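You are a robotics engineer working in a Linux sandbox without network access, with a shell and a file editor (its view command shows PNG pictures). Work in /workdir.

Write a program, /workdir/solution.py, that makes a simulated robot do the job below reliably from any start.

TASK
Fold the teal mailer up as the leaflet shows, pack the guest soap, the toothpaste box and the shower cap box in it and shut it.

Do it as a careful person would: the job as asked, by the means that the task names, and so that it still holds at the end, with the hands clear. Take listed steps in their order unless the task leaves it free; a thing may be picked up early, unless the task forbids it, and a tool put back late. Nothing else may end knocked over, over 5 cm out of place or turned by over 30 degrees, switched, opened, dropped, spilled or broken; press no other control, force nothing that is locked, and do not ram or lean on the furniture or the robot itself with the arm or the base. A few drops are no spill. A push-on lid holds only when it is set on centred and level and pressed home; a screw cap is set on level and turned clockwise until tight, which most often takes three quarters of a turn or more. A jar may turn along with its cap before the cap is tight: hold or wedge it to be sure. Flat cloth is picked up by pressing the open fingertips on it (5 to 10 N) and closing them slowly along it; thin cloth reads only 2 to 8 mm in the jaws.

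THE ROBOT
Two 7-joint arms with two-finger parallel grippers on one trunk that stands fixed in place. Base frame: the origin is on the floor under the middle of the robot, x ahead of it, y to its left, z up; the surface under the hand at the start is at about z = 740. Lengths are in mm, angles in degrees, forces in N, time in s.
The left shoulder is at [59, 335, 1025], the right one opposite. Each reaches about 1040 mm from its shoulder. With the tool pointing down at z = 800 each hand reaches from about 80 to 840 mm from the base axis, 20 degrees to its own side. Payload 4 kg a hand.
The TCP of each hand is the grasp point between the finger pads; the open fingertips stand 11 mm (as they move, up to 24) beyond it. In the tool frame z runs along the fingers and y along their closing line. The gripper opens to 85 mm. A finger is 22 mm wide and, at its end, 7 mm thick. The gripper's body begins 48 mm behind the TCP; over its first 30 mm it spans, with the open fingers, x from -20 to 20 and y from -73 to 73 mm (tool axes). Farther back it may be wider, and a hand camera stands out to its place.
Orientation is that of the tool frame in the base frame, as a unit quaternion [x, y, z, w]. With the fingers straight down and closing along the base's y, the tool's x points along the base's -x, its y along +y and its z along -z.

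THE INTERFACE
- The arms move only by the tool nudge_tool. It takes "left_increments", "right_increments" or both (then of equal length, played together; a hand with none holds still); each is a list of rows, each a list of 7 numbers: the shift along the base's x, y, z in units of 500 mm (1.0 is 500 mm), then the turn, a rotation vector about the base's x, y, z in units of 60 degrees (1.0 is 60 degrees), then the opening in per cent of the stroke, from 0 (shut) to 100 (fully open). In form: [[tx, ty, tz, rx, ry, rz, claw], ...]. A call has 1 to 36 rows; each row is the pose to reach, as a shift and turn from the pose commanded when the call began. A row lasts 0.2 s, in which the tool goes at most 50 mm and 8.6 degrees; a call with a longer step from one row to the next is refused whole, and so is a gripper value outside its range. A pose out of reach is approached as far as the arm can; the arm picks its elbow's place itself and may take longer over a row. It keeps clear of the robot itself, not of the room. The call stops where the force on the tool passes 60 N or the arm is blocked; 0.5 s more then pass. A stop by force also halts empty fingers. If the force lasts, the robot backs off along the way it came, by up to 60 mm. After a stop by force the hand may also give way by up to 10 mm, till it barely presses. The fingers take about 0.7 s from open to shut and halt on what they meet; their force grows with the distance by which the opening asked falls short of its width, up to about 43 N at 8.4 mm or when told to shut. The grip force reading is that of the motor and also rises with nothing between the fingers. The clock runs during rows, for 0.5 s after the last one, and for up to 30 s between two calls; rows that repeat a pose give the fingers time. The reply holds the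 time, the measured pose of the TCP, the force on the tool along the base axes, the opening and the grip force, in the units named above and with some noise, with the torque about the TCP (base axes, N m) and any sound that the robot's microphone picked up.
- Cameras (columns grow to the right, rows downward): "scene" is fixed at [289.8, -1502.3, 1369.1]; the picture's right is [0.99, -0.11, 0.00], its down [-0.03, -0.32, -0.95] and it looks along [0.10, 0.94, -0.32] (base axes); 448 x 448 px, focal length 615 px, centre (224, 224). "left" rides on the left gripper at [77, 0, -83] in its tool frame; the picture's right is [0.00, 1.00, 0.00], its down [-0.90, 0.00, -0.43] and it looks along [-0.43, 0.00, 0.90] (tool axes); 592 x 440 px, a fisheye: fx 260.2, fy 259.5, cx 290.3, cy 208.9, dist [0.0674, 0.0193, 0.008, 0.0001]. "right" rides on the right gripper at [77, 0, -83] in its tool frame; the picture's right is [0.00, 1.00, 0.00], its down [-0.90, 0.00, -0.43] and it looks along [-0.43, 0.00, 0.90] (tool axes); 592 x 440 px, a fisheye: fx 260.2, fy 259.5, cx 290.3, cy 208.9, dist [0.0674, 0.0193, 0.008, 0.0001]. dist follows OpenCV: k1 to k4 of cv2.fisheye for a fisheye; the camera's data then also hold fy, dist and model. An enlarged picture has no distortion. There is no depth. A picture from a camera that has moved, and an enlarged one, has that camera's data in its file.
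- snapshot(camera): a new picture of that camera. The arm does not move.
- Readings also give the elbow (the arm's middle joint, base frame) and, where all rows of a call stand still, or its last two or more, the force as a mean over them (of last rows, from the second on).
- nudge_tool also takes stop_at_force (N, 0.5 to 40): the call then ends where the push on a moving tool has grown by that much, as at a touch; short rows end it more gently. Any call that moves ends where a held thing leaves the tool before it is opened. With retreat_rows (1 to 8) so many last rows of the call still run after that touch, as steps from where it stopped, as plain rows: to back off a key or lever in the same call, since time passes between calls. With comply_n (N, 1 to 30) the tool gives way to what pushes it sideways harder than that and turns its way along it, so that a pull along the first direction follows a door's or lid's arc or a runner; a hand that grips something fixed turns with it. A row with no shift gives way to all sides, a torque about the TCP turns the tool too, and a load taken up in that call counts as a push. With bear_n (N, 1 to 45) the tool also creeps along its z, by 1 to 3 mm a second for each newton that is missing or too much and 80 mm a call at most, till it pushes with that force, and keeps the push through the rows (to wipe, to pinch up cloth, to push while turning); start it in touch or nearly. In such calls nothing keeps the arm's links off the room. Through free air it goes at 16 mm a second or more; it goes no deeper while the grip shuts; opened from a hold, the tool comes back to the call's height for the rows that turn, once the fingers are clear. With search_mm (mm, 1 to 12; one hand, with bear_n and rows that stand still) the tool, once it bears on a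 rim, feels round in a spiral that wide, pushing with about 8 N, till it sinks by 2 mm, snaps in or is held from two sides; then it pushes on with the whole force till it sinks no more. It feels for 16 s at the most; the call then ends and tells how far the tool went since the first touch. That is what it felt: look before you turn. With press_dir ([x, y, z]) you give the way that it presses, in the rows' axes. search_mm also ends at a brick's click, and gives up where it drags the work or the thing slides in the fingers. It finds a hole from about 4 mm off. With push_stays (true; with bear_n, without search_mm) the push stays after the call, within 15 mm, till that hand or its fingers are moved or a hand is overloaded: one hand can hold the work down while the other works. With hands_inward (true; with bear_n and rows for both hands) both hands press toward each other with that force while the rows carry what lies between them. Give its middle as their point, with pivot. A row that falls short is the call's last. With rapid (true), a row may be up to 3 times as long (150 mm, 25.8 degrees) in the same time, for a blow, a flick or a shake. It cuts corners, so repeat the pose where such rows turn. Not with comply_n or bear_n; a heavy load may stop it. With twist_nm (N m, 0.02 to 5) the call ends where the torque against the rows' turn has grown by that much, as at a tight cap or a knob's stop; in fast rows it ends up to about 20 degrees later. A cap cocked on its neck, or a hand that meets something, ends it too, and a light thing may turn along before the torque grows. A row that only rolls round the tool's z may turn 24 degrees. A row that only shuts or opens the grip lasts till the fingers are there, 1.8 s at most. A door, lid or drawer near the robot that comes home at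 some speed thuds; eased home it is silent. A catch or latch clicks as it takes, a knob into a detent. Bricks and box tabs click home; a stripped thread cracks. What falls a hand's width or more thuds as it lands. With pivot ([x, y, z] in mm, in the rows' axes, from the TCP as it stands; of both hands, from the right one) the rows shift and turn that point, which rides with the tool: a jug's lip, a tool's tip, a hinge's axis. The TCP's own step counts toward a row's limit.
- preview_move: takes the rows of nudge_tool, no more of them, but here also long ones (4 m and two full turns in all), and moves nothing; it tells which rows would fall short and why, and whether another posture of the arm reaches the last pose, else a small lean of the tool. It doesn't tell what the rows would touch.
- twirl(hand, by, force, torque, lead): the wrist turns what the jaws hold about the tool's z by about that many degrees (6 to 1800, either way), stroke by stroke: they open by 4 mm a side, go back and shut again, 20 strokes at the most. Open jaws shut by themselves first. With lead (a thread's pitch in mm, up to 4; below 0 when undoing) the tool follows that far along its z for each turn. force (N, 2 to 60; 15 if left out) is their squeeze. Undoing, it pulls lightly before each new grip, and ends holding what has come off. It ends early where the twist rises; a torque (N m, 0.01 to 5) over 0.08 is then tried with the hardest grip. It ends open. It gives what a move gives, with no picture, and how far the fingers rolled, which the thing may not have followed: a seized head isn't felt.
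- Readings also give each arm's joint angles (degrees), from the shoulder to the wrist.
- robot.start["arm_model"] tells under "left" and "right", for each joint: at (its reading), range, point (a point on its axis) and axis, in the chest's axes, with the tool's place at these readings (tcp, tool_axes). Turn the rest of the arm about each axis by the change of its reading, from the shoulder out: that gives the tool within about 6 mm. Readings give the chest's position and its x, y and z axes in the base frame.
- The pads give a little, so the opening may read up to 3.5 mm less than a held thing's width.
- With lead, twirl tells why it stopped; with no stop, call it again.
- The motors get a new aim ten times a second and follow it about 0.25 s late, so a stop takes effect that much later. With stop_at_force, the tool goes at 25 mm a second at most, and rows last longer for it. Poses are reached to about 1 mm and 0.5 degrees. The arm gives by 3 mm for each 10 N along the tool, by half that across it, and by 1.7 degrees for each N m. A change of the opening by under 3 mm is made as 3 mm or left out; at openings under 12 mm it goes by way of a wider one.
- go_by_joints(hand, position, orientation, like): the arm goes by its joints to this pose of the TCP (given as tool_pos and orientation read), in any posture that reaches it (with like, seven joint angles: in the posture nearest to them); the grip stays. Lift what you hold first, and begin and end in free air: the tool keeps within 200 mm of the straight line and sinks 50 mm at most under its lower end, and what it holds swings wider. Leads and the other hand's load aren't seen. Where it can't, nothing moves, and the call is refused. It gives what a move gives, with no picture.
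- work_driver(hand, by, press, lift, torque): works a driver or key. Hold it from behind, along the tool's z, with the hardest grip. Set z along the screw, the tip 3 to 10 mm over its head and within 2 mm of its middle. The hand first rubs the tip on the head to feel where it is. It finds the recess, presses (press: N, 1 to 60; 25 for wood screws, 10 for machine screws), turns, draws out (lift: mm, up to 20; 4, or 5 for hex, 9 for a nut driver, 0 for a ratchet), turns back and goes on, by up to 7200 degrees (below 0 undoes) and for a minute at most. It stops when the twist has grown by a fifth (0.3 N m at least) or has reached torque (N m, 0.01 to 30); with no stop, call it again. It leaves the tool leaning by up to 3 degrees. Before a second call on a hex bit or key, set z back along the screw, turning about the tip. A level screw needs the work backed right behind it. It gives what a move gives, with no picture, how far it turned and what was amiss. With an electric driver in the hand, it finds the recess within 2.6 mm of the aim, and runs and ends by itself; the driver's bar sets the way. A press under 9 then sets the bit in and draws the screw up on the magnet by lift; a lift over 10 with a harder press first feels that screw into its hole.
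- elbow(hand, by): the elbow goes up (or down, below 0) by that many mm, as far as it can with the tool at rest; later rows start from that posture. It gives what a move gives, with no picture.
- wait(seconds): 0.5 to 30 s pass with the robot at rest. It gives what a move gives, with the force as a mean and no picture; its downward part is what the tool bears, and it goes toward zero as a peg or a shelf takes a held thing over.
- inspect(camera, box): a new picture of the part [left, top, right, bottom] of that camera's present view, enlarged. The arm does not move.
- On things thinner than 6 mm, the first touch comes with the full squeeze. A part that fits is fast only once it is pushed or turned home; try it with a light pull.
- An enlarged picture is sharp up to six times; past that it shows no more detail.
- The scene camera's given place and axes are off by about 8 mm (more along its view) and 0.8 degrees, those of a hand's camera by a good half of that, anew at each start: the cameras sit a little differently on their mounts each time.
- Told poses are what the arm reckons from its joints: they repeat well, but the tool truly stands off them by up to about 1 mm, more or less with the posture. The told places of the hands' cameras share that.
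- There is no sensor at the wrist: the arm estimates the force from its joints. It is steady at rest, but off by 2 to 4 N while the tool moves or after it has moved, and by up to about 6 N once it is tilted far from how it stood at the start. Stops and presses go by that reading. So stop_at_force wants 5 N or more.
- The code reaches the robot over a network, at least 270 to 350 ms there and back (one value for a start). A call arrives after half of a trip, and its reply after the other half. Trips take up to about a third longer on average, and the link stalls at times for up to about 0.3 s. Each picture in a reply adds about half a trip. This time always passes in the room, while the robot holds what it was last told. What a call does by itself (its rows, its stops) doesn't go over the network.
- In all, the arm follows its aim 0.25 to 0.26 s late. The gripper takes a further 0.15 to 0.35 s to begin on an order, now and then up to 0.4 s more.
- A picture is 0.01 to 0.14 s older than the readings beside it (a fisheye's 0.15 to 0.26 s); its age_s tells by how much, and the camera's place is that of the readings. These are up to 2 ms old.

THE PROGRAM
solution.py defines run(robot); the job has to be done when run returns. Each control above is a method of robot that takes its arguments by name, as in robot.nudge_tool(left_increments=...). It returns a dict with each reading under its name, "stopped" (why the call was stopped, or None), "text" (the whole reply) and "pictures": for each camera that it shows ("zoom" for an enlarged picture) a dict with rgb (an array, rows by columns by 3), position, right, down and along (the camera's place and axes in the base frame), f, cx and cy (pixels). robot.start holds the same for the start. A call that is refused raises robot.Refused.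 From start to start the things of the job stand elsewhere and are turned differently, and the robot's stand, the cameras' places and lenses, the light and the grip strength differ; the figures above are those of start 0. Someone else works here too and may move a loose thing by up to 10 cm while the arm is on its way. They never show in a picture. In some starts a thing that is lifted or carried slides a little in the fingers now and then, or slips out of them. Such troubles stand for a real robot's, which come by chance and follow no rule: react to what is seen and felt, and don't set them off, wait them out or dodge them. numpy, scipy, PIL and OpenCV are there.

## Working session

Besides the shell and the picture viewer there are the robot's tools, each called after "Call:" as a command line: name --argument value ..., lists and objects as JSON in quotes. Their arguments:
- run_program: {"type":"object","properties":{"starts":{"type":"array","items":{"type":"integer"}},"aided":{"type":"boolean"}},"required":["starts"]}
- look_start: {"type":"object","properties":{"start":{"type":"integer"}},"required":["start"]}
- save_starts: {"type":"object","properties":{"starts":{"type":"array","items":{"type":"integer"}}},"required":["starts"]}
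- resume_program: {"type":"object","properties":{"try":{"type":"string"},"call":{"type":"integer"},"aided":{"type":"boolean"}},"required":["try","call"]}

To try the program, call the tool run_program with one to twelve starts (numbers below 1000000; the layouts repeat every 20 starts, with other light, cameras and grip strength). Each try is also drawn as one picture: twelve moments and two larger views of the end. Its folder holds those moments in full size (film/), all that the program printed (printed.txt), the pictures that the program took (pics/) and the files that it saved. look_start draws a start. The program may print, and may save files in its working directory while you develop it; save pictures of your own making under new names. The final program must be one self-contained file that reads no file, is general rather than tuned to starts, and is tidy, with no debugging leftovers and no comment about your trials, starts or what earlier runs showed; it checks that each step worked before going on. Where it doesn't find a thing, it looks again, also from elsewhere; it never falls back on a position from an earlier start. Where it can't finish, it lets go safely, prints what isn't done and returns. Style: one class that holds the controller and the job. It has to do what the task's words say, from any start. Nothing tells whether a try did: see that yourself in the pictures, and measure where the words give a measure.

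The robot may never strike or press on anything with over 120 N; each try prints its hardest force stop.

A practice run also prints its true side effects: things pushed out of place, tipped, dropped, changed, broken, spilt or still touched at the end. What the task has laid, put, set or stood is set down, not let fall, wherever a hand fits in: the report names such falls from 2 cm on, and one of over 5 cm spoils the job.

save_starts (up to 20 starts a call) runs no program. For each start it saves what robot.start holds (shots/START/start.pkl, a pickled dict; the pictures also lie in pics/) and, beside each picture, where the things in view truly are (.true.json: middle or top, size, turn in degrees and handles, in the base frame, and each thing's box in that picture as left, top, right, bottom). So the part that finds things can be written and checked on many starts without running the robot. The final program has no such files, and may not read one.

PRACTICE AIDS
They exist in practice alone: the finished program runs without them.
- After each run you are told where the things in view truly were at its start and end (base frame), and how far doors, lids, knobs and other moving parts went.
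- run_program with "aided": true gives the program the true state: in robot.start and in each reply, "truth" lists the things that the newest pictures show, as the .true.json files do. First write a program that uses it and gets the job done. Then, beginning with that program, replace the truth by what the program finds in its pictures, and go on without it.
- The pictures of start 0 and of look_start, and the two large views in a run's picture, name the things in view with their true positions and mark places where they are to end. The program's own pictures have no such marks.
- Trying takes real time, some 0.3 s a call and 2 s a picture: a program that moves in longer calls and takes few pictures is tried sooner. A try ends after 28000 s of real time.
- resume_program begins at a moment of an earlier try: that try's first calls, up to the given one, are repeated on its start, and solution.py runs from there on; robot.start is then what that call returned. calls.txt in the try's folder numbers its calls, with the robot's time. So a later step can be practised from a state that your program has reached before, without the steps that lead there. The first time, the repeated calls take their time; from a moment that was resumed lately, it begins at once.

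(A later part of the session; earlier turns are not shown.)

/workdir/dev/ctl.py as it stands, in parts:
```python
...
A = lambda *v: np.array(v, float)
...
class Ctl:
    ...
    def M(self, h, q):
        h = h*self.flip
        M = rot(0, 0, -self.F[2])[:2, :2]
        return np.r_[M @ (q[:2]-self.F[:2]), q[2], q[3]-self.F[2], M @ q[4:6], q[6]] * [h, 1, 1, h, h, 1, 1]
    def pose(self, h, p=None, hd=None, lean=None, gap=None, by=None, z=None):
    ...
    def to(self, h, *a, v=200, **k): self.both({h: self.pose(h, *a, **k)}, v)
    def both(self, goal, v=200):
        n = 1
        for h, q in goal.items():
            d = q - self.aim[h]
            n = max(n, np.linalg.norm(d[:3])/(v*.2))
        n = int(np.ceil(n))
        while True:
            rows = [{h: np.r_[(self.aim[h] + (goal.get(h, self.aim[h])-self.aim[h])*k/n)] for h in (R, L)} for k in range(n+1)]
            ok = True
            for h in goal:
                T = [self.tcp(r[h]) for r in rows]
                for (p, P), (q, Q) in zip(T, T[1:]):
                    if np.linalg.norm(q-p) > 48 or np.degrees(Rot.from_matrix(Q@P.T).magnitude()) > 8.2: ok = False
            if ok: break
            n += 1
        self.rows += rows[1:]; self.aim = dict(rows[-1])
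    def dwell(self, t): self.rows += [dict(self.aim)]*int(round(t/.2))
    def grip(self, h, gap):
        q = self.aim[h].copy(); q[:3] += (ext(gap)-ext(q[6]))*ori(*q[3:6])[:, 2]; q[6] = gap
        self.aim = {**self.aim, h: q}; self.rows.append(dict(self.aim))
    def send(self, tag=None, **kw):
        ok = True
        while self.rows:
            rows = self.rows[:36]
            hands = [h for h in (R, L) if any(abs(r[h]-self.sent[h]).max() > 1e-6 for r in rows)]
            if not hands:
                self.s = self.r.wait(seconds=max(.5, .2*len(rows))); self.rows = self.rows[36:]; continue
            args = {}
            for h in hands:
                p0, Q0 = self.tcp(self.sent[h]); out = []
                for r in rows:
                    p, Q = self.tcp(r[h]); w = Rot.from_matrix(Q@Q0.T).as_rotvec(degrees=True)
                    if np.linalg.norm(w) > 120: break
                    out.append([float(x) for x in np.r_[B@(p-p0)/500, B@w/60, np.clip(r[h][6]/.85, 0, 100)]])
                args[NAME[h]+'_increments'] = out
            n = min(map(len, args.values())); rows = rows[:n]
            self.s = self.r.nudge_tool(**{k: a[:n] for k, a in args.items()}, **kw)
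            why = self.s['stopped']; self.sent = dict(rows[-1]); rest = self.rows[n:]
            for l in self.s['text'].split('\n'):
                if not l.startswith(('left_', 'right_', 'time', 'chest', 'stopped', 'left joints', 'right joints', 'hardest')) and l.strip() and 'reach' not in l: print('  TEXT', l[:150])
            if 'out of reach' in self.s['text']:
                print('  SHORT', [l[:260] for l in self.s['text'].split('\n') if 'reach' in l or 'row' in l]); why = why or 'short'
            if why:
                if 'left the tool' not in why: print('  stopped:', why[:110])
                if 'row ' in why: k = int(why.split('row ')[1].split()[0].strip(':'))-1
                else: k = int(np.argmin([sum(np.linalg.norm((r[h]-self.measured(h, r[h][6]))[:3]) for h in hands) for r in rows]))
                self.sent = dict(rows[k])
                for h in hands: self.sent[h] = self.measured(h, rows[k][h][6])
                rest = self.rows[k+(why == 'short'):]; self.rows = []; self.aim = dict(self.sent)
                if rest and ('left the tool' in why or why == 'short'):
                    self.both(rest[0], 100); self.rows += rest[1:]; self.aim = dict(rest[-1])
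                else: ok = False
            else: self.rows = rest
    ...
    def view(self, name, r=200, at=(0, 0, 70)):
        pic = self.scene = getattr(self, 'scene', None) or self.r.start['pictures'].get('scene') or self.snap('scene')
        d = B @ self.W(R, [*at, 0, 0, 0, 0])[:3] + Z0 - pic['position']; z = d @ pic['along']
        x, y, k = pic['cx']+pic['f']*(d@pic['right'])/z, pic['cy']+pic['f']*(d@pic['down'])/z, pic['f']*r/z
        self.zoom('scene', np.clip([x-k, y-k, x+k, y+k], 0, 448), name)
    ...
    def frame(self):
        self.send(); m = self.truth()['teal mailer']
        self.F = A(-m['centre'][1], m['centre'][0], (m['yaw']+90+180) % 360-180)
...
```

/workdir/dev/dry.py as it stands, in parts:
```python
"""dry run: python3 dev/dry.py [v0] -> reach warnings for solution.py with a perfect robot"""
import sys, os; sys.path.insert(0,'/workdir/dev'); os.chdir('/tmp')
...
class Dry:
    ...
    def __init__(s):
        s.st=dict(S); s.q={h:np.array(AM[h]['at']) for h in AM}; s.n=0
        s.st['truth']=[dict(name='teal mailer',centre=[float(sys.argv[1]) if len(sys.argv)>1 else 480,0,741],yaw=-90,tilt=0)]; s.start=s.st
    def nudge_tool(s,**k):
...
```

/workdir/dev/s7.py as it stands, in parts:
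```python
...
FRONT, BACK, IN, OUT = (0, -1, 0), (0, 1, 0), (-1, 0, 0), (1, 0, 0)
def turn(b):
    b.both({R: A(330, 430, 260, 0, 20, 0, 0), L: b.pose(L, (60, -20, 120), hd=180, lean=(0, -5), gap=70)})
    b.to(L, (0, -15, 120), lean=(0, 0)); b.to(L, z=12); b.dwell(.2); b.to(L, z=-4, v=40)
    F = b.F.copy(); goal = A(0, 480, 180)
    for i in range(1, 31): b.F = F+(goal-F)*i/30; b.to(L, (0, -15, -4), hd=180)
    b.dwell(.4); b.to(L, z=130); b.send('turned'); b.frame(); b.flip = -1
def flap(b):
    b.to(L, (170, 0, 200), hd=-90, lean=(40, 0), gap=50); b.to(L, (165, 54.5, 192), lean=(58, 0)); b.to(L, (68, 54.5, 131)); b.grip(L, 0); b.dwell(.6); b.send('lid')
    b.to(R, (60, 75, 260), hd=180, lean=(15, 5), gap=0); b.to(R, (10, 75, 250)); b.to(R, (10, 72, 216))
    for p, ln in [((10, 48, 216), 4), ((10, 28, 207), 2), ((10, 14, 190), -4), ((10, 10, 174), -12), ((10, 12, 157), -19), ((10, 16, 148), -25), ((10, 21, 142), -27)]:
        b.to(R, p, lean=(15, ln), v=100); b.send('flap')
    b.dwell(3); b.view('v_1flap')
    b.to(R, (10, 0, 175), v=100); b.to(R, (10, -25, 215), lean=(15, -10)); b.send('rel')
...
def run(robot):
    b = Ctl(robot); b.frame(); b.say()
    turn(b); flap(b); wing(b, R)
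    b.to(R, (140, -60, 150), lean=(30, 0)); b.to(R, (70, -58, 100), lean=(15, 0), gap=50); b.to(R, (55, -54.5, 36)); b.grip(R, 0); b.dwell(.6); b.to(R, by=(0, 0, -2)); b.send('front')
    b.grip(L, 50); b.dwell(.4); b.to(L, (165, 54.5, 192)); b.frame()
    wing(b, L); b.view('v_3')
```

```bash
cd /workdir; cat > dev/lg <<'EOF'
#!/bin/sh
cd /workdir; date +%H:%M; sed -E 's/ [a-z]*=-?1\b//g; s/ ([lr](be|fe|iw|ow|wt)|bw|fw)=(8[6-9]|9[0-3])\b//g' $(dev/last)/log.txt; tail -1 $(dev/last)/calls.txt | cut -c1-40
EOF
dev/lg; dev/mont 'v_*'
```

```text
21:08
 t=277 L(94,-10,85) F(-0,-1,-1) w0 R(95,-11,100) F(-2,0,0) w40 M(7,488,0,-2) t0 |
turned t=293 L(-0,-15,130) F(1,2,-1) w69 R(-331,50,260) F(1,-0,0) w0 M(-6,499,0,136) t0 | rwt=84
lid t=299 L(65,55,129) F(-2,-0,-1) w3 R(290,-184,260) F(-1,0,-0) w0 M(-6,500,1,136) t0 | riw=96 rwt=84
flap t=303 L(65,53,130) F(-3,-4,0) w3 R(9,51,215) F(-2,5,0) w0 M(-5,502,1,138) t0 | riw=96 rwt=84 tf=13
flap t=304 L(66,52,130) F(-3,-5,-1) w3 R(8,31,207) F(-1,5,2) w0 M(-6,503,1,138) t0 | l=2 riw=96 rwt=84 tf=37
flap t=305 L(66,52,129) F(-2,-4,-1) w3 R(8,16,191) F(-1,4,2) w0 M(-6,503,1,138) t0 | riw=96 rwt=84 tf=67
flap t=306 L(66,54,129) F(-2,-3,-0) w3 R(9,10,175) F(-1,2,3) w0 M(-6,502,1,137) t1 | l=2 riw=96 rwt=84 tf=88
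flap t=308 L(66,55,129) F(-2,-1,1) w3 R(9,11,159) F(3,0,3) w0 M(-6,501,2,137) t1 | l=2 riw=96 rwt=84 tf=108
flap t=309 L(66,55,129) F(-1,-0,0) w3 R(9,14,150) F(1,-0,4) w0 M(-6,500,1,136) t1 | riw=96 rwt=84 tf=120
flap t=310 L(65,55,129) F(-1,1,-0) w3 R(9,19,145) F(1,-2,4) w0 M(-6,500,1,136) t1 | riw=96 rwt=84 tf=131
rel t=316 L(65,55,129) F(-2,-0,-0) w3 R(10,-25,215) F(0,-0,-1) w0 M(-7,499,1,136) t0 | riw=96 rwt=84 tf=77
  SHORT ['right hand out of reach, approached as far as the arm can: row 11 (row 11: joint 4 at its end (1 is at the shoulder); short by 15.0 mm and 7.0 degrees)']
  stopped: short
  SHORT ['right hand out of reach, approached as far as the arm can: row 1 (row 1: joint 4 at its end (1 is at the shoulder); short by 14.0 mm and 7.0 degrees)']
  stopped: short
  SHORT ['right hand out of reach, approached as far as the arm can: row 1 (row 1: joint 4 at its end (1 is at the shoulder); short by 15.0 mm and 7.0 degrees)']
  stopped: short
  SHORT ['right hand out of reach, approached as far as the arm can: row 1 (row 1: joint 4 at its end (1 is at the shoulder); short by 15.0 mm and 7.0 degrees)']
  stopped: short
  SHORT ['right hand out of reach, approached as far as the arm can: row 1 (row 1: joint 4 at its end (1 is at the shoulder); short by 15.0 mm and 7.0 degrees)']
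  stopped: short
  SHORT ['right hand out of reach, approached as far as the arm can: row 1 (row 1: joint 4 at its end (1 is at the shoulder); short by 15.0 mm and 7.0 degrees)']
  stopped: short
  SHORT ['right hand out of reach, approached as far as the arm can: row 1 (row 1: joint 4 at its end (1 is at the shoulder); short by 15.0 mm and 7.0 degrees)']
  stopped: short
  SHORT ['right hand out of reach, approached as far as the arm can: row 1 (row 1: joint 4 at its end (1 is at the shoulder); short by 15.0 mm and 7.0 degrees)']
  stopped: short
  SHORT ['right hand out of reach, approached as far as the arm can: row 1 (row 1: joint 4 at its end (1 is at the shoulder); short by 15.0 mm and 7.0 degrees)']
  stopped: short
  SHORT ['right hand out of reach, approached as far as the arm can: row 1 (row 1: joint 4 at its end (1 is at the shoulder); short by 15.0 mm and 7.0 degrees)']
  stopped: short
  SHORT ['right hand out of reach, approached as far as the arm can: row 1 (row 1: joint 4 at its end (1 is at the shoulder); short by 15.0 mm and 7.0 degrees)']
  stopped: short
  SHORT ['right hand out of reach, approached as far as the arm can: row 1 (row 1: joint 4 at its end (1 is at the shoulder); short by 15.0 mm and 7.0 degrees)']
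  stopped: short
  SHORT ['right hand out of reach, approached as far as the arm can: row 1 (row 1: joint 4 at its end (1 is at the shoulder); short by 15.0 mm and 7.0 degrees)']
  stopped: short
  SHORT ['right hand out of reach, approached as far as the arm can: row 1 (row 1: joint 4 at its end (1 is at the shoulder); short by 15.0 mm and 7.0 degrees)']
  stopped: short
  SHORT ['right hand out of reach, approached as far as the arm can: row 1 (row 1: joint 4 at its end (1 is at the shoulder); short by 15.0 mm and 7.0 degrees)']
  stopped: short
  SHORT ['right hand out of reach, approached as far as the arm can: row 1 (row 1: joint 4 at its end (1 is at the shoulder); short by 15.0 mm and 7.0 degrees)']
  stopped: short
  SHORT ['right hand out of reach, approached as far as the arm can: row 1 (row 1: joint 4 at its end (1 is at the shoulder); short by 15.0 mm and 7.0 degrees)']
  stopped: short
  SHORT ['right hand out of reach, approached as far as the arm can: row 1 (row 1: joint 4 at its end (1 is at the shoulder); short by 15.0 mm and 7.0 degrees)']
  stopped: short
  SHORT ['right hand out of reach, approached as far as the arm can: row 1 (row 1: joint 4 at its end (1 is at the shoulder); short by 15.0 mm and 7.0 degrees)']
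  stopped: short
  SHORT ['right hand out of reach, approached as far as the arm can: row 1 (row 1: joint 4 at its end (1 is at the shoulder); short by 15.0 mm and 7.0 degrees)']
  stopped: short
  SHORT ['right hand out of reach, approached as far as the arm can: row 1 (row 1: joint 4 at its end (1 is at the shoulder); short by 15.0 mm and 7.0 degrees)']
  stopped: short
  SHORT ['right hand out of reach, approached as far as the arm can: row 1 (row 1: joint 4 at its end (1 is at the shoulder); short by 15.0 mm and 7.0 degrees)']
  stopped: short
  SHORT ['right hand out of reach, approached as far as the arm can: row 1 (row 1: joint 4 at its end (1 is at the shoulder); short by 15.0 mm and 7.0 degrees)']
  stopped: short
  SHORT ['right hand out of reach, approached as far as the arm can: row 1 (row 1: joint 4 at its end (1 is at the shoulder); short by 15.0 mm and 7.0 degrees)']
  stopped: short
  SHORT ['right hand out of reach, approached as far as the arm can: row 1 (row 1: joint 4 at its end (1 is at the shoulder); short by 15.0 mm and 7.0 degrees)']
  stopped: short
  SHORT ['right hand out of reach, approached as far as the arm can: row 1 (row 1: joint 4 at its end (1 is at the shoulder); short by 15.0 mm and 7.0 degrees)']
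  stopped: short
  SHORT ['right hand out of reach, approached as far as the arm can: row 1 (row 1: joint 4 at its end (1 is at the shoulder); short by 15.0 mm and 7.0 degrees)']
  stopped: short
  SHORT ['right hand out of reach, approached as far as the arm can: row 1 (row 1: joint 4 at its end (1 is at the shoulder); short by 15.0 mm and 7.0 degrees)']
  stopped: short
  SHORT ['right hand out of reach, approached as far as the arm can: row 1 (row 1: joint 4 at its end (1 is at the shoulder); short by 15.0 mm and 7.0 degrees)']
  stopped: short
  SHORT ['right hand out of reach, approached as far as the arm can: row 1 (row 1: joint 4 at its end (1 is at the shoulder); short by 15.0 mm and 7.0 degrees)']
  stopped: short
  SHORT ['right hand out of reach, approached as far as the arm can: row 1 (row 1: joint 4 at its end (1 is at the shoulder); short by 15.0 mm and 7.0 degrees)']
  stopped: short
  SHORT ['right hand out of reach, approached as far as the arm can: row 1 (row 1: joint 4 at its end (1 is at the shoulder); short by 15.0 mm and 7.0 degrees)']
  stopped: short
  SHORT ['right hand out of reach, approached as far as the arm can: row 1 (row 1: joint 4 at its end (1 is at the shoulder); short by 15.0 mm and 7.0 degrees)']
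  stopped: short
  SHORT ['right hand out of reach, approached as far as the arm can: row 1 (row 1: joint 4 at its end (1 is at the shoulder); short by 15.0 mm and 7.0 degrees)']
  stopped: short
  SHORT ['right hand out of reach, approached as far as the arm can: row 1 (row 1: joint 4 at its end (1 is at the shoulder); short by 15.0 mm and 7.0 degrees)']
  stopped: short
  SHORT ['right hand out of reach, approached as far as the arm can: row 1 (row 1: joint 4 at its end (1 is at the shoulder); short by 15.0 mm and 7.0 degrees)']
  stopped: short
  SHORT ['right hand out of reach, approached as far as the arm can: row 1 (row 1: joint 4 at its end (1 is at the shoulder); short by 15.0 mm and 7.0 degrees)']
  stopped: short
  SHORT ['right hand out of reach, approached as far as the arm can: row 1 (row 1: joint 4 at its end (1 is at the shoulder); short by 15.0 mm and 7.0 degrees)']
  stopped: short
  SHORT ['right hand out of reach, approached as far as the arm can: row 1 (row 1: joint 4 at its end (1 is at the shoulder); short by 15.0 mm and 7.0 degrees)']
  stopped: short
  SHORT ['right hand out of reach, approached as far as the arm can: row 1 (row 1: joint 4 at its end (1 is at the shoulder); short by 15.0 mm and 7.0 degrees)']
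  stopped: short
  SHORT ['right hand out of reach, approached as far as the arm can: row 1 (row 1: joint 4 at its end (1 is at the shoulder); short by 15.0 mm and 7.0 degrees)']
  stopped: short
  SHORT ['right hand out of reach, approached as far as the arm can: row 1 (row 1: joint 4 at its end (1 is at the shoulder); short by 15.0 mm and 7.0 degrees)']
  stopped: short
  SHORT ['right hand out of reach, approached as far as the arm can: row 1 (row 1: joint 4 at its end (1 is at the shoulder); short by 15.0 mm and 7.0 degrees)']
  stopped: short
  SHORT ['right hand out of reach, approached as far as the arm can: row 1 (row 1: joint 4 at its end (1 is at the shoulder); short by 15.0 mm and 7.0 degrees)']
  stopped: short
  SHORT ['right hand out of reach, approached as far as the arm can: row 1 (row 1: joint 4 at its end (1 is at the shoulder); short by 15.0 mm and 7.0 degrees)']
  stopped: short
  SHORT ['right hand out of reach, approached as far as the arm can: row 1 (row 1: joint 4 at its end (1 is at the shoulder); short by 15.0 mm and 7.0 degrees)']
  stopped: short
  SHORT ['right hand out of reach, approached as far as the arm can: row 1 (row 1: joint 4 at its end (1 is at the shoulder); short by 15.0 mm and 7.0 degrees)']
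  stopped: short
  SHORT ['right hand out of reach, approached as far as the arm can: row 1 (row 1: joint 4 at its end (1 is at the shoulder); short by 15.0 mm and 7.0 degrees)']
  stopped: short
  SHORT ['right hand out of reach, approached as far as the arm can: row 1 (row 1: joint 4 at its end (1 is at the shoulder); short by 15.0 mm and 7.0 degrees)']
  stopped: short
  SHORT ['right hand out of reach, approached as far as the arm can: row 1 (row 1: joint 4 at its end (1 is at the shoulder); short by 15.0 mm and 7.0 degrees)']
  stopped: short
  SHORT ['right hand out of reach, approached as far as the arm can: row 1 (row 1: joint 4 at its end (1 is at the shoulder); short by 15.0 mm and 7.0 degrees)']
  stopped: short
  SHORT ['right hand out of reach, approached as far as the arm can: row 1 (row 1: joint 4 at its end (1 is at the shoulder); short by 15.0 mm and 7.0 degrees)']
  stopped: short
  SHORT ['right hand out of reach, approached as far as the arm can: row 1 (row 1: joint 4 at its end (1 is at the shoulder); short by 15.0 mm and 7.0 degrees)']
  stopped: short
  SHORT ['right hand out of reach, approached as far as the arm can: row 1 (row 1: joint 4 at its end (1 is at the shoulder); short by 15.0 mm and 7.0 degrees)']
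  stopped: short
  SHORT ['right hand out of reach, approached as far as the arm can: row 1 (row 1: joint 4 at its end (1 is at the shoulder); short by 15.0 mm and 7.0 degrees)']
  stopped: short
  SHORT ['right hand out of reach, approached as far as the arm can: row 1 (row 1: joint 4 at its end (1 is at the shoulder); short by 15.0 mm and 7.0 degrees)']
  stopped: short
  SHORT ['right hand out of reach, approached as far as the arm can: row 1 (row 1: joint 4 at its end (1 is at the shoulder); short by 15.0 mm and 7.0 degrees)']
  stopped: short
  SHORT ['right hand out of reach, approached as far as the arm can: row 1 (row 1: joint 4 at its end (1 is at the shoulder); short by 15.0 mm and 7.0 degrees)']
  stopped: short
  SHORT ['right hand out of reach, approached as far as the arm can: row 1 (row 1: joint 4 at its end (1 is at the shoulder); short by 15.0 mm and 7.0 degrees)']
  stopped: short
  SHORT ['right hand out of reach, approached as far as the arm can: row 1 (row 1: joint 4 at its end (1 is at the shoulder); short by 15.0 mm and 7.0 degrees)']
  stopped: short
  SHORT ['right hand out of reach, approached as far as the arm can: row 1 (row 1: joint 4 at its end (1 is at the shoulder); short by 15.0 mm and 7.0 degrees)']
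  stopped: short
  SHORT ['right hand out of reach, approached as far as the arm can: row 1 (row 1: joint 4 at its end (1 is at the shoulder); short by 15.0 mm and 7.0 degrees)']
  stopped: short
  SHORT ['right hand out of reach, approached as far as the arm can: row 1 (row 1: joint 4 at its end (1 is at the shoulder); short by 15.0 mm and 7.0 degrees)']
  stopped: short
  SHORT ['right hand out of reach, approached as far as the arm can: row 1 (row 1: joint 4 at its end (1 is at the shoulder); short by 15.0 mm and 7.0 degrees)']
  stopped: short
  SHORT ['right hand out of reach, approached as far as the arm can: row 1 (row 1: joint 4 at its end (1 is at the shoulder); short by 15.0 mm and 7.0 degrees)']
  stopped: short
  SHORT ['right hand out of reach, approached as far as the arm can: row 1 (row 1: joint 4 at its end (1 is at the shoulder); short by 15.0 mm and 7.0 degrees)']
  stopped: short
  SHORT ['right hand out of reach, approached as far as the arm can: row 1 (row 1: joint 4 at its end (1 is at the shoulder); short by 15.0 mm and 7.0 degrees)']
  stopped: short
  SHORT ['right hand out of reach, approached as far as the arm can: row 1 (row 1: joint 4 at its end (1 is at the shoulder); short by 15.0 mm and 7.0 degrees)']
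  stopped: short
  SHORT ['right hand out of reach, approached as far as the arm can: row 1 (row 1: joint 4 at its end (1 is at the shoulder); short by 15.0 mm and 7.0 degrees)']
  stopped: short
  SHORT ['right hand out of reach, approached as far as the arm can: row 1 (row 1: joint 4 at its end (1 is at the shoulder); short by 15.0 mm and 7.0 degrees)']
  stopped: short
  SHORT ['right hand out of reach, approached as far as the arm can: row 1 (row 1: joint 4 at its end (1 is at the shoulder); short by 15.0 mm and 7.0 degrees)']
  stopped: short
  SHORT ['right hand out of reach, approached as far as the arm can: row 1 (row 1: joint 4 at its end (1 is at the shoulder); short by 15.0 mm and 7.0 degrees)']
  stopped: short
  SHORT ['right hand out of reach, approached as far as the arm can: row 1 (row 1: joint 4 at its end (1 is at the shoulder); short by 15.0 mm and 7.0 degrees)']
  stopped: short
  SHORT ['right hand out of reach, approached as far as the arm can: row 1 (row 1: joint 4 at its end (1 is at the shoulder); short by 15.0 mm and 7.0 degrees)']
  stopped: short
  SHORT ['right hand out of reach, approached as far as the arm can: row 1 (row 1: joint 4 at its end (1 is at the shoulder); short by 15.0 mm and 7.0 degrees)']
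  stopped: short
  SHORT ['right hand out of reach, approached as far as the arm can: row 1 (row 1: joint 4 at its end (1 is at the shoulder); short by 15.0 mm and 7.0 degrees)']
  stopped: short
  SHORT ['right hand out of reach, approached as far as the arm can: row 1 (row 1: joint 4 at its end (1 is at the shoulder); short by 15.0 mm and 7.0 degrees)']
  stopped: short
  SHORT ['right hand out of reach, approached as far as the arm can: row 1 (row 1: joint 4 at its end (1 is at the shoulder); short by 15.0 mm and 7.0 degrees)']
< truncated lines 168-29812 >
...opped: short
  SHORT ['right hand out of reach, approached as far as the arm can: row 1 (row 1: joint 4 at its end (1 is at the shoulder); short by 15.0 mm and 7.0 degrees)']
  stopped: short
  SHORT ['right hand out of reach, approached as far as the arm can: row 1 (row 1: joint 4 at its end (1 is at the shoulder); short by 15.0 mm and 7.0 degrees)']
  stopped: short
  SHORT ['right hand out of reach, approached as far as the arm can: row 1 (row 1: joint 4 at its end (1 is at the shoulder); short by 15.0 mm and 7.0 degrees)']
  stopped: short
  SHORT ['right hand out of reach, approached as far as the arm can: row 1 (row 1: joint 4 at its end (1 is at the shoulder); short by 15.0 mm and 7.0 degrees)']
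  stopped: short
  SHORT ['right hand out of reach, approached as far as the arm can: row 1 (row 1: joint 4 at its end (1 is at the shoulder); short by 15.0 mm and 7.0 degrees)']
  stopped: short
  SHORT ['right hand out of reach, approached as far as the arm can: row 1 (row 1: joint 4 at its end (1 is at the shoulder); short by 15.0 mm and 7.0 degrees)']
  stopped: short
  SHORT ['right hand out of reach, approached as far as the arm can: row 1 (row 1: joint 4 at its end (1 is at the shoulder); short by 15.0 mm and 7.0 degrees)']
  stopped: short
  SHORT ['right hand out of reach, approached as far as the arm can: row 1 (row 1: joint 4 at its end (1 is at the shoulder); short by 15.0 mm and 7.0 degrees)']
  stopped: short
  SHORT ['right hand out of reach, approached as far as the arm can: row 1 (row 1: joint 4 at its end (1 is at the shoulder); short by 15.0 mm and 7.0 degrees)']
  stopped: short
  SHORT ['right hand out of reach, approached as far as the arm can: row 1 (row 1: joint 4 at its end (1 is at the shoulder); short by 15.0 mm and 7.0 degrees)']
  stopped: short
  SHORT ['right hand out of reach, approached as far as the arm can: row 1 (row 1: joint 4 at its end (1 is at the shoulder); short by 15.0 mm and 7.0 degrees)']
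  stopped: short
  SHORT ['right hand out of reach, approached as far as the arm can: row 1 (row 1: joint 4 at its end (1 is at the shoulder); short by 15.0 mm and 7.0 degrees)']
  stopped: short
  SHORT ['right hand out of reach, approached as far as the arm can: row 1 (row 1: joint 4 at its end (1 is at the shoulder); short by 15.0 mm and 7.0 degrees)']
  stopped: short
  SHORT ['right hand out of reach, approached as far as the arm can: row 1 (row 1: joint 4 at its end (1 is at the shoulder); short by 15.0 mm and 7.0 degrees)']
  stopped: short
  SHORT ['right hand out of reach, approached as far as the arm can: row 1 (row 1: joint 4 at its end (1 is at the shoulder); short by 15.0 mm and 7.0 degrees)']
  stopped: short
  SHORT ['right hand out of reach, approached as far as the arm can: row 1 (row 1: joint 4 at its end (1 is at the shoulder); short by 15.0 mm and 7.0 degrees)']
  stopped: short
  SHORT ['right hand out of reach, approached as far as the arm can: row 1 (row 1: joint 4 at its end (1 is at the shoulder); short by 15.0 mm and 7.0 degrees)']
  stopped: short
  SHORT ['right hand out of reach, approached as far as the arm can: row 1 (row 1: joint 4 at its end (1 is at the shoulder); short by 15.0 mm and 7.0 degrees)']
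  stopped: short
  SHORT ['right hand out of reach, approached as far as the arm can: row 1 (row 1: joint 4 at its end (1 is at the shoulder); short by 15.0 mm and 7.0 degrees)']
  stopped: short
  SHORT ['right hand out of reach, approached as far as the arm can: row 1 (row 1: joint 4 at its end (1 is at the shoulder); short by 15.0 mm and 7.0 degrees)']
  stopped: short
  SHORT ['right hand out of reach, approached as far as the arm can: row 1 (row 1: joint 4 at its end (1 is at the shoulder); short by 15.0 mm and 7.0 degrees)']
  stopped: short
  SHORT ['right hand out of reach, approached as far as the arm can: row 1 (row 1: joint 4 at its end (1 is at the shoulder); short by 15.0 mm and 7.0 degrees)']
  stopped: short
  SHORT ['right hand out of reach, approached as far as the arm can: row 1 (row 1: joint 4 at its end (1 is at the shoulder); short by 15.0 mm and 7.0 degrees)']
  stopped: short
  SHORT ['right hand out of reach, approached as far as the arm can: row 1 (row 1: joint 4 at its end (1 is at the shoulder); short by 15.0 mm and 7.0 degrees)']
  stopped: short
  SHORT ['right hand out of reach, approached as far as the arm can: row 1 (row 1: joint 4 at its end (1 is at the shoulder); short by 15.0 mm and 7.0 degrees)']
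  stopped: short
  SHORT ['right hand out of reach, approached as far as the arm can: row 1 (row 1: joint 4 at its end (1 is at the shoulder); short by 15.0 mm and 7.0 degrees)']
  stopped: short
  SHORT ['right hand out of reach, approached as far as the arm can: row 1 (row 1: joint 4 at its end (1 is at the shoulder); short by 15.0 mm and 7.0 degrees)']
  stopped: short
  SHORT ['right hand out of reach, approached as far as the arm can: row 1 (row 1: joint 4 at its end (1 is at the shoulder); short by 15.0 mm and 7.0 degrees)']
  stopped: short
  SHORT ['right hand out of reach, approached as far as the arm can: row 1 (row 1: joint 4 at its end (1 is at the shoulder); short by 15.0 mm and 7.0 degrees)']
  stopped: short
  SHORT ['right hand out of reach, approached as far as the arm can: row 1 (row 1: joint 4 at its end (1 is at the shoulder); short by 15.0 mm and 7.0 degrees)']
  stopped: short
  SHORT ['right hand out of reach, approached as far as the arm can: row 1 (row 1: joint 4 at its end (1 is at the shoulder); short by 15.0 mm and 7.0 degrees)']
  stopped: short
  SHORT ['right hand out of reach, approached as far as the arm can: row 1 (row 1: joint 4 at its end (1 is at the shoulder); short by 15.0 mm and 7.0 degrees)']
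  stopped: short
  SHORT ['right hand out of reach, approached as far as the arm can: row 1 (row 1: joint 4 at its end (1 is at the shoulder); short by 15.0 mm and 7.0 degrees)']
  stopped: short
  SHORT ['right hand out of reach, approached as far as the arm can: row 1 (row 1: joint 4 at its end (1 is at the shoulder); short by 15.0 mm and 7.0 degrees)']
  stopped: short
  SHORT ['right hand out of reach, approached as far as the arm can: row 1 (row 1: joint 4 at its end (1 is at the shoulder); short by 15.0 mm and 7.0 degrees)']
  stopped: short
  SHORT ['right hand out of reach, approached as far as the arm can: row 1 (row 1: joint 4 at its end (1 is at the shoulder); short by 15.0 mm and 7.0 degrees)']
  stopped: short
  SHORT ['right hand out of reach, approached as far as the arm can: row 1 (row 1: joint 4 at its end (1 is at the shoulder); short by 15.0 mm and 7.0 degrees)']
  stopped: short
  SHORT ['right hand out of reach, approached as far as the arm can: row 1 (row 1: joint 4 at its end (1 is at the shoulder); short by 15.0 mm and 7.0 degrees)']
  stopped: short
  SHORT ['right hand out of reach, approached as far as the arm can: row 1 (row 1: joint 4 at its end (1 is at the shoulder); short by 15.0 mm and 7.0 degrees)']
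  stopped: short
  SHORT ['right hand out of reach, approached as far as the arm can: row 1 (row 1: joint 4 at its end (1 is at the shoulder); short by 15.0 mm and 7.0 degrees)']
  stopped: short
  SHORT ['right hand out of reach, approached as far as the arm can: row 1 (row 1: joint 4 at its end (1 is at the shoulder); short by 15.0 mm and 7.0 degrees)']
  stopped: short
  SHORT ['right hand out of reach, approached as far as the arm can: row 1 (row 1: joint 4 at its end (1 is at the shoulder); short by 15.0 mm and 7.0 degrees)']
  stopped: short
  SHORT ['right hand out of reach, approached as far as the arm can: row 1 (row 1: joint 4 at its end (1 is at the shoulder); short by 15.0 mm and 7.0 degrees)']
  stopped: short
  SHORT ['right hand out of reach, approached as far as the arm can: row 1 (row 1: joint 4 at its end (1 is at the shoulder); short by 15.0 mm and 7.0 degrees)']
  stopped: short
  SHORT ['right hand out of reach, approached as far as the arm can: row 1 (row 1: joint 4 at its end (1 is at the shoulder); short by 15.0 mm and 7.0 degrees)']
  stopped: short
  SHORT ['right hand out of reach, approached as far as the arm can: row 1 (row 1: joint 4 at its end (1 is at the shoulder); short by 15.0 mm and 7.0 degrees)']
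  stopped: short
  SHORT ['right hand out of reach, approached as far as the arm can: row 1 (row 1: joint 4 at its end (1 is at the shoulder); short by 15.0 mm and 7.0 degrees)']
  stopped: short
  SHORT ['right hand out of reach, approached as far as the arm can: row 1 (row 1: joint 4 at its end (1 is at the shoulder); short by 15.0 mm and 7.0 degrees)']
  stopped: short
  SHORT ['right hand out of reach, approached as far as the arm can: row 1 (row 1: joint 4 at its end (1 is at the shoulder); short by 15.0 mm and 7.0 degrees)']
  stopped: short
  SHORT ['right hand out of reach, approached as far as the arm can: row 1 (row 1: joint 4 at its end (1 is at the shoulder); short by 15.0 mm and 7.0 degrees)']
  stopped: short
  SHORT ['right hand out of reach, approached as far as the arm can: row 1 (row 1: joint 4 at its end (1 is at the shoulder); short by 15.0 mm and 7.0 degrees)']
  stopped: short
  SHORT ['right hand out of reach, approached as far as the arm can: row 1 (row 1: joint 4 at its end (1 is at the shoulder); short by 15.0 mm and 7.0 degrees)']
  stopped: short
  SHORT ['right hand out of reach, approached as far as the arm can: row 1 (row 1: joint 4 at its end (1 is at the shoulder); short by 15.0 mm and 7.0 degrees)']
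  stopped: short
  SHORT ['right hand out of reach, approached as far as the arm can: row 1 (row 1: joint 4 at its end (1 is at the shoulder); short by 15.0 mm and 7.0 degrees)']
  stopped: short
  SHORT ['right hand out of reach, approached as far as the arm can: row 1 (row 1: joint 4 at its end (1 is at the shoulder); short by 15.0 mm and 7.0 degrees)']
  stopped: short
  SHORT ['right hand out of reach, approached as far as the arm can: row 1 (row 1: joint 4 at its end (1 is at the shoulder); short by 15.0 mm and 7.0 degrees)']
  stopped: short
  SHORT ['right hand out of reach, approached as far as the arm can: row 1 (row 1: joint 4 at its end (1 is at the shoulder); short by 15.0 mm and 7.0 degrees)']
  stopped: short
  SHORT ['right hand out of reach, approached as far as the arm can: row 1 (row 1: joint 4 at its end (1 is at the shoulder); short by 15.0 mm and 7.0 degrees)']
  stopped: short
  SHORT ['right hand out of reach, approached as far as the arm can: row 1 (row 1: joint 4 at its end (1 is at the shoulder); short by 15.0 mm and 7.0 degrees)']
  stopped: short
  SHORT ['right hand out of reach, approached as far as the arm can: row 1 (row 1: joint 4 at its end (1 is at the shoulder); short by 15.0 mm and 7.0 degrees)']
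  stopped: short
  SHORT ['right hand out of reach, approached as far as the arm can: row 1 (row 1: joint 4 at its end (1 is at the shoulder); short by 15.0 mm and 7.0 degrees)']
  stopped: short
  SHORT ['right hand out of reach, approached as far as the arm can: row 1 (row 1: joint 4 at its end (1 is at the shoulder); short by 15.0 mm and 7.0 degrees)']
  stopped: short
  SHORT ['right hand out of reach, approached as far as the arm can: row 1 (row 1: joint 4 at its end (1 is at the shoulder); short by 15.0 mm and 7.0 degrees)']
  stopped: short
  SHORT ['right hand out of reach, approached as far as the arm can: row 1 (row 1: joint 4 at its end (1 is at the shoulder); short by 15.0 mm and 7.0 degrees)']
  stopped: short
  SHORT ['right hand out of reach, approached as far as the arm can: row 1 (row 1: joint 4 at its end (1 is at the shoulder); short by 15.0 mm and 7.0 degrees)']
  stopped: short
  SHORT ['right hand out of reach, approached as far as the arm can: row 1 (row 1: joint 4 at its end (1 is at the shoulder); short by 15.0 mm and 7.0 degrees)']
  stopped: short
  SHORT ['right hand out of reach, approached as far as the arm can: row 1 (row 1: joint 4 at its end (1 is at the shoulder); short by 15.0 mm and 7.0 degrees)']
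  stopped: short
  SHORT ['right hand out of reach, approached as far as the arm can: row 1 (row 1: joint 4 at its end (1 is at the shoulder); short by 15.0 mm and 7.0 degrees)']
  stopped: short
  SHORT ['right hand out of reach, approached as far as the arm can: row 1 (row 1: joint 4 at its end (1 is at the shoulder); short by 15.0 mm and 7.0 degrees)']
  stopped: short
  SHORT ['right hand out of reach, approached as far as the arm can: row 1 (row 1: joint 4 at its end (1 is at the shoulder); short by 15.0 mm and 7.0 degrees)']
  stopped: short
  SHORT ['right hand out of reach, approached as far as the arm can: row 1 (row 1: joint 4 at its end (1 is at the shoulder); short by 15.0 mm and 7.0 degrees)']
  stopped: short
  SHORT ['right hand out of reach, approached as far as the arm can: row 1 (row 1: joint 4 at its end (1 is at the shoulder); short by 15.0 mm and 7.0 degrees)']
  stopped: short
  SHORT ['right hand out of reach, approached as far as the arm can: row 1 (row 1: joint 4 at its end (1 is at the shoulder); short by 15.0 mm and 7.0 degrees)']
  stopped: short
  SHORT ['right hand out of reach, approached as far as the arm can: row 1 (row 1: joint 4 at its end (1 is at the shoulder); short by 15.0 mm and 7.0 degrees)']
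  stopped: short
  SHORT ['right hand out of reach, approached as far as the arm can: row 1 (row 1: joint 4 at its end (1 is at the shoulder); short by 15.0 mm and 7.0 degrees)']
  stopped: short
  SHORT ['right hand out of reach, approached as far as the arm can: row 1 (row 1: joint 4 at its end (1 is at the shoulder); short by 15.0 mm and 7.0 degrees)']
  stopped: short
  SHORT ['right hand out of reach, approached as far as the arm can: row 1 (row 1: joint 4 at its end (1 is at the shoulder); short by 15.0 mm and 7.0 degrees)']
  stopped: short
  SHORT ['right hand out of reach, approached as far as the arm can: row 1 (row 1: joint 4 at its end (1 is at the shoulder); short by 15.0 mm and 7.0 degrees)']
  stopped: short
  SHORT ['right hand out of reach, approached as far as the arm can: row 1 (row 1: joint 4 at its end (1 is at the shoulder); short by 15.0 mm and 7.0 degrees)']
  stopped: short
  SHORT ['right hand out of reach, approached as far as the arm can: row 1 (row 1: joint 4 at its end (1 is at the shoulder); short by 15.0 mm and 7.0 degrees)']
  stopped: short
  SHORT ['right hand out of reach, approached as far as the arm can: row 1 (row 1: joint 4 at its end (1 is at the shoulder); short by 15.0 mm and 7.0 degrees)']
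  stopped: short
  SHORT ['right hand out of reach, approached as far as the arm can: row 1 (row 1: joint 4 at its end (1 is at the shoulder); short by 15.0 mm and 7.0 degrees)']
  stopped: short
  SHORT ['right hand out of reach, approached as far as the arm can: row 1 (row 1: joint 4 at its end (1 is at the shoulder); short by 15.0 mm and 7.0 degrees)']
  stopped: short
15133 16020.4 s nudge_tool
['v_1flap.png']
```

```bash
cd /workdir
head -30 runs/027_start16/log.txt > /tmp/l && mv /tmp/l runs/027_start16/log.txt
sed -n '134,146p' runs/027_start16/calls.txt | cut -c1-200; du -sh runs/027_start16; ls runs/027_start16/film | head -20; ls runs/027_start16/pics | wc -l
cat > dev/lg <<'EOF'
#!/bin/sh
cd /workdir; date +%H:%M; sed -E 's/ [a-z]*=-?1\b//g; s/ ([lr](be|fe|iw|ow|wt)|bw|fw)=(8[6-9]|9[0-3])\b//g' $(dev/last $1)/log.txt | head -70 | cut -c1-220; tail -1 $(dev/last $1)/calls.txt | cut -c1-40
EOF
grep -h "left the tool" runs/0[01]*/log.txt runs/02[0-6]*/log.txt runs/0[01]*/printed.txt | sort | uniq -c | sort -rn | head -5 | cut -c1-300
```

```text
134 277.2 s inspect
135 281.2 s nudge_tool
136 289.1 s nudge_tool
137 293.3 s nudge_tool
138 299.0 s nudge_tool
139 302.9 s nudge_tool
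140 304.1 s nudge_tool
141 305.4 s nudge_tool
142 306.4 s nudge_tool
143 307.5 s nudge_tool
144 308.6 s nudge_tool
145 309.7 s nudge_tool
146 313.5 s wait
4.7M	runs/027_start16
00_201s.png
01_387s.png
02_891s.png
03_1660s.png
04_2781s.png
05_4196s.png
06_5711s.png
07_8612s.png
08_10046s.png
09_11719s.png
10_14391s.png
11_16021s.png
6
      1   stopped: stopped in row 3 (right hand): the held thing left the tool; the commanded pose is now the measured one
      1   stopped: stopped in row 2 (right hand): the held thing left the tool; the commanded pose is now the
      1   stopped: stopped in row 14 (left hand): the held thing left the tool; the commanded pose is now the measured one
```

```bash
cd /workdir; python3 - <<'EOF'
s=open('dev/ctl.py').read()
s=s.replace("""        while self.rows:
            rows = self.rows[:36]
""","""        while self.rows:
            self.calls = getattr(self, 'calls', 0) + 1
            if self.calls > 150 or self.s['time'] > self.r.start['time'] + 400: raise RuntimeError('cap')
            rows = self.rows[:36]
""")
s=s.replace("""why = why or 'short'
""","""why = why or 'short'
                self.shorts = getattr(self, 'shorts', 0) + 1
                if self.shorts > 3: raise RuntimeError('short')
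""")
s=s.replace("""        while True:
            rows = [{h""","""        for _ in range(200):
            rows = [{h""")
open('dev/ctl.py','w').write(s)
s=open('dev/s7.py').read()
a=s.index('def turn'); b=s.index('def flap')
s=s[:a]+'''def turn(b):
    b.both({R: A(330, 430, 260, 0, 20, 0, 0), L: b.pose(L, (40, -55, 120), hd=90, lean=(0, 0), gap=50)})
    b.to(L, z=36); b.grip(L, 0); b.dwell(.6); b.to(L, by=(0, 0, 4)); q = b.M(L, b.aim[L])
    F = b.F.copy(); goal = A(0, 480, 180)
    for i in range(1, 31): b.F = F+(goal-F)*i/30; b.to(L, q[:3], hd=90)
    b.to(L, by=(0, 0, -4)); b.dwell(.4); b.grip(L, 50); b.dwell(.4); b.to(L, z=130); b.send('turned'); b.frame(); b.flip = -1
'''+s[b:]
s=s.replace("v=100); b.send('flap')","v=100)")
s=s.replace("b.dwell(3); b.view('v_1flap')","b.dwell(3); b.send('flap')")
open('dev/s7.py','w').write(s)
s=open('dev/dry.py').read()
s=s.replace("yaw=-90,","yaw=float(sys.argv[2]) if len(sys.argv)>2 else -90,")
open('dev/dry.py','w').write(s)
EOF
cat dev/ctl.py dev/s7.py | sed 's/turn(b); flap/b.flip=-1; flap/' > solution.py; timeout 200 python3 dev/dry.py 480 90 | head; cat dev/ctl.py dev/s7.py > solution.py
```

```text
dry ok: calls 28 time 68
```

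Call:
resume_program --try "026_start16" --call 134 --aided true

```text
start 16: the program ran to its end; ended at 363 s after 34 calls; force stops 0; side effects: guest box front is still touched; guest box left dust is still touched; picture: runs/028_start16/film.png
truly, at the start (base frame, mm): teal mailer middle [564.0, -80.0, 741.0], turned -85.0 degrees; guest soap middle [512.0, 222.0, 749.0], turned 129.0 degrees; teal mailer inside top [568.0, -79.0, 743.0], turned -85.0 degrees; toothpaste box middle [547.0, -421.0, 749.0], turned 103.0 degrees; shower cap box middle [728.0, 238.0, 748.0], turned 96.0 degrees; teal mailer right front ear middle [489.0, -205.0, 741.0], turned to -0.0 degrees (shut 90.0, open 0.0); teal mailer right outer wall middle [574.0, -209.0, 741.0], turned to -0.0 degrees (shut 90.0, open 0.0); teal mailer right wall top middle [577.0, -244.0, 741.0], turned to 0.0 degrees (shut 90.0, open 0.0); teal mailer front wall middle [478.0, -86.0, 741.0], turned to 0.0 degrees (shut 90.0, open 0.0); teal mailer right inner wall middle [580.0, -278.0, 741.0], turned to 0.0 degrees (shut 90.0, open 0.0); teal mailer right back ear middle [658.0, -191.0, 741.0], turned to 0.0 degrees (shut 90.0, open 0.0); teal mailer left inner wall middle [548.0, 119.0, 741.0], turned to 0.0 degrees (shut 90.0, open 0.0); teal mailer back wall middle [650.0, -73.0, 741.0], turned to -0.0 degrees (shut 90.0, open 0.0); teal mailer left wall top middle [551.0, 85.0, 741.0], turned to 0.0 degrees (shut 90.0, open 0.0); teal mailer left outer wall middle [554.0, 50.0, 741.0], turned to -0.0 degrees (shut 90.0, open 0.0); teal mailer left front ear middle [470.0, 32.0, 741.0], turned to -0.0 degrees (shut 90.0, open 0.0)
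truly, at the end (base frame, mm): teal mailer middle [482.0, -1.0, 742.0], turned 90.0 degrees; guest soap middle [529.0, 251.0, 749.0], turned 159.0 degrees; teal mailer inside top [478.0, -1.0, 743.0], turned 90.0 degrees; toothpaste box middle [547.0, -421.0, 749.0], turned 103.0 degrees; shower cap box middle [728.0, 238.0, 748.0], turned 96.0 degrees; teal mailer left front ear middle [512.0, -96.0, 772.0], turned to 89.5 degrees (shut 90.0, open 0.0); teal mailer front wall middle [536.0, -1.0, 773.0], turned to 90.1 degrees (shut 90.0, open 0.0); teal mailer left wall top middle [482.0, -96.0, 805.0], turned to 89.0 degrees (shut 90.0, open 0.0); teal mailer left inner wall middle [482.0, -92.0, 774.0], turned to 90.4 degrees (shut 90.0, open 0.0); teal mailer left outer wall middle [482.0, -99.0, 773.0], turned to 89.6 degrees (shut 90.0, open 0.0); teal mailer left back ear middle [450.0, -96.0, 772.0], turned to 89.5 degrees (shut 90.0, open 0.0); teal mailer right lid wing middle [445.0, 83.0, 859.0], turned to 99.4 degrees (shut 90.0, open 0.0); teal mailer left lid wing middle [444.0, -82.0, 859.0], turned to 104.8 degrees (shut 90.0, open 0.0); teal mailer back wall middle [427.0, 0.0, 773.0], turned to 88.5 degrees (shut 90.0, open 0.0); teal mailer right wall top middle [482.0, 95.0, 805.0], turned to 86.0 degrees (shut 90.0, open 0.0); teal mailer lid middle [422.0, 0.0, 857.0], turned to -2.7 degrees (shut 90.0, open 0.0)
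truly, parts that move: teal mailer right front ear turns from 90 (shut) to 0 (open) degrees: -0 at the start, -24.7 to 163.6 on the way, 89.5 at the end; teal mailer right outer wall turns from 90 (shut) to 0 (open) degrees: -0 at the start, -0 to 90.5 on the way, 89.6 at the end; teal mailer right wall top turns from 90 (shut) to 0 (open) degrees: 0 at the start, 0 to 90.6 on the way, 86 at the end; teal mailer front wall turns from 90 (shut) to 0 (open) degrees: 0 at the start, -3.3 to 145.5 on the way, 90.1 at the end; teal mailer right inner wall turns from 90 (shut) to 0 (open) degrees: 0 at the start, 0 to 109.1 on the way, 93.4 at the end; teal mailer right back ear turns from 90 (shut) to 0 (open) degrees: 0 at the start, -1.4 to 161.2 on the way, 89.5 at the end; teal mailer left inner wall turns from 90 (shut) to 0 (open) degrees: 0 at the start, 0 to 109.5 on the way, 90.4 at the end; teal mailer back wall turns from 90 (shut) to 0 (open) degrees: -0 at the start, -0.4 to 90.9 on the way, 88.5 at the end
```

```bash
cd /workdir; dev/lg; dev/mont 'v_*'
```

```text
21:25
 t=277 L(94,-10,85) F(-0,-1,-1) w0 R(95,-11,100) F(-2,0,0) w40 M(7,488,0,-2) t0 |
turned t=296 L(39,-55,130) F(1,2,-2) w50 R(-330,50,260) F(1,0,0) w0 M(-2,481,0,180) t0 |
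lid t=302 L(65,55,129) F(-0,2,-1) w3 R(332,51,260) F(-2,1,0) w0 M(-2,482,1,180) t0 |
flap t=309 L(66,55,129) F(0,2,-2) w3 R(10,18,143) F(-0,-1,4) w0 M(-2,483,3,180) t2 | l=2 tf=133
rel t=311 L(66,54,129) F(-0,1,-1) w3 R(10,-26,214) F(-2,1,-0) w0 M(-2,481,1,180) t0 | tf=76
wing t=316 L(66,54,129) F(-0,1,-2) w3 R(127,98,112) F(-1,-0,0) w40 M(-2,481,1,180) t0 | tf=76
wing t=317 L(66,53,129) F(-1,-0,-2) w3 R(128,75,112) F(-1,1,0) w40 M(-4,484,1,181) t0 | llw=11 tf=76
wing t=319 L(66,53,129) F(-1,-1,-1) w3 R(124,64,111) F(0,2,-1) w60 M(-4,485,1,182) t0 | llw=32 rlw=2 tf=76
wing t=320 L(66,54,129) F(0,-1,-1) w3 R(109,53,112) F(1,2,-1) w70 M(-4,484,1,181) t0 | llw=63 rlw=2 tf=76
wing t=322 L(66,54,129) F(1,-0,-1) w3 R(94,49,112) F(3,1,1) w71 M(-4,483,1,181) t0 | llw=87 rlw=2 tf=76
wing t=323 L(66,54,130) F(1,0,-0) w3 R(77,51,111) F(2,1,-2) w70 M(-3,482,1,180) t0 | llw=112 tf=76
wing t=324 L(66,55,129) F(-0,2,-1) w3 R(61,50,112) F(1,-2,-1) w50 M(-2,481,1,180) t0 | llw=137 tf=76
wing t=326 L(65,55,129) F(-1,2,-1) w3 R(52,48,112) F(0,-1,-0) w18 M(-2,481,1,180) t0 | llw=159 tf=76
wing t=327 L(66,54,129) F(-2,1,-1) w3 R(53,50,111) F(0,-0,-1) w12 M(-2,481,1,180) t0 | llw=167 tf=75
rel t=335 L(66,54,129) F(-1,1,-1) w3 R(161,28,160) F(-0,-1,-1) w80 M(-2,481,1,180) t0 | llw=97 tf=75
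front t=339 L(65,55,129) F(-3,3,-1) w3 R(54,-55,33) F(-3,-2,4) w3 M(-1,481,1,179) t0 | llw=114 tf=75
wing t=345 L(128,98,112) F(-1,1,-1) w40 R(53,-54,33) F(-1,0,5) w3 M(-0,481,1,180) t0 | llw=114
wing t=346 L(128,75,112) F(-2,5,-2) w40 R(53,-56,33) F(-0,-1,5) w3 M(-0,483,1,179) t0 | llw=114 rlw=15
wing t=348 L(124,64,112) F(-1,5,-1) w60 R(53,-56,33) F(0,-2,4) w3 M(-0,484,1,179) t0 | llw=114 rlw=37
wing t=349 L(109,53,112) F(0,3,-1) w70 R(54,-56,33) F(1,-1,4) w3 M(1,483,1,179) t0 | rlw=68
wing t=350 L(94,48,112) F(-0,3,-2) w70 R(54,-56,33) F(1,-0,5) w3 M(1,482,1,179) t0 | rlw=88
wing t=351 L(77,51,112) F(0,1,-2) w70 R(54,-55,33) F(1,0,6) w3 M(2,482,1,180) t0 | rlw=109
wing t=353 L(60,51,112) F(-0,1,-2) w50 R(53,-55,33) F(0,0,5) w3 M(2,481,1,180) t0 | l=-2 rlw=132 tf=75
wing t=354 L(53,49,112) F(2,4,-2) w18 R(55,-57,33) F(1,-2,4) w3 M(2,484,1,179) t0 | l=-3 rlw=157 tf=75
wing t=356 L(53,52,112) F(2,5,-2) w10 R(55,-58,33) F(1,-3,4) w3 M(2,485,1,179) t0 | l=-3 rlw=170 tf=75
rel t=363 L(161,28,160) F(-2,1,-1) w80 R(52,-55,33) F(-1,-0,3) w3 M(1,482,1,180) t0 | llw=105 l=-3 rlw=99
168 363.1 s inspect
['v_2wing-1.png', 'v_2wing1.png', 'v_3.png']
```

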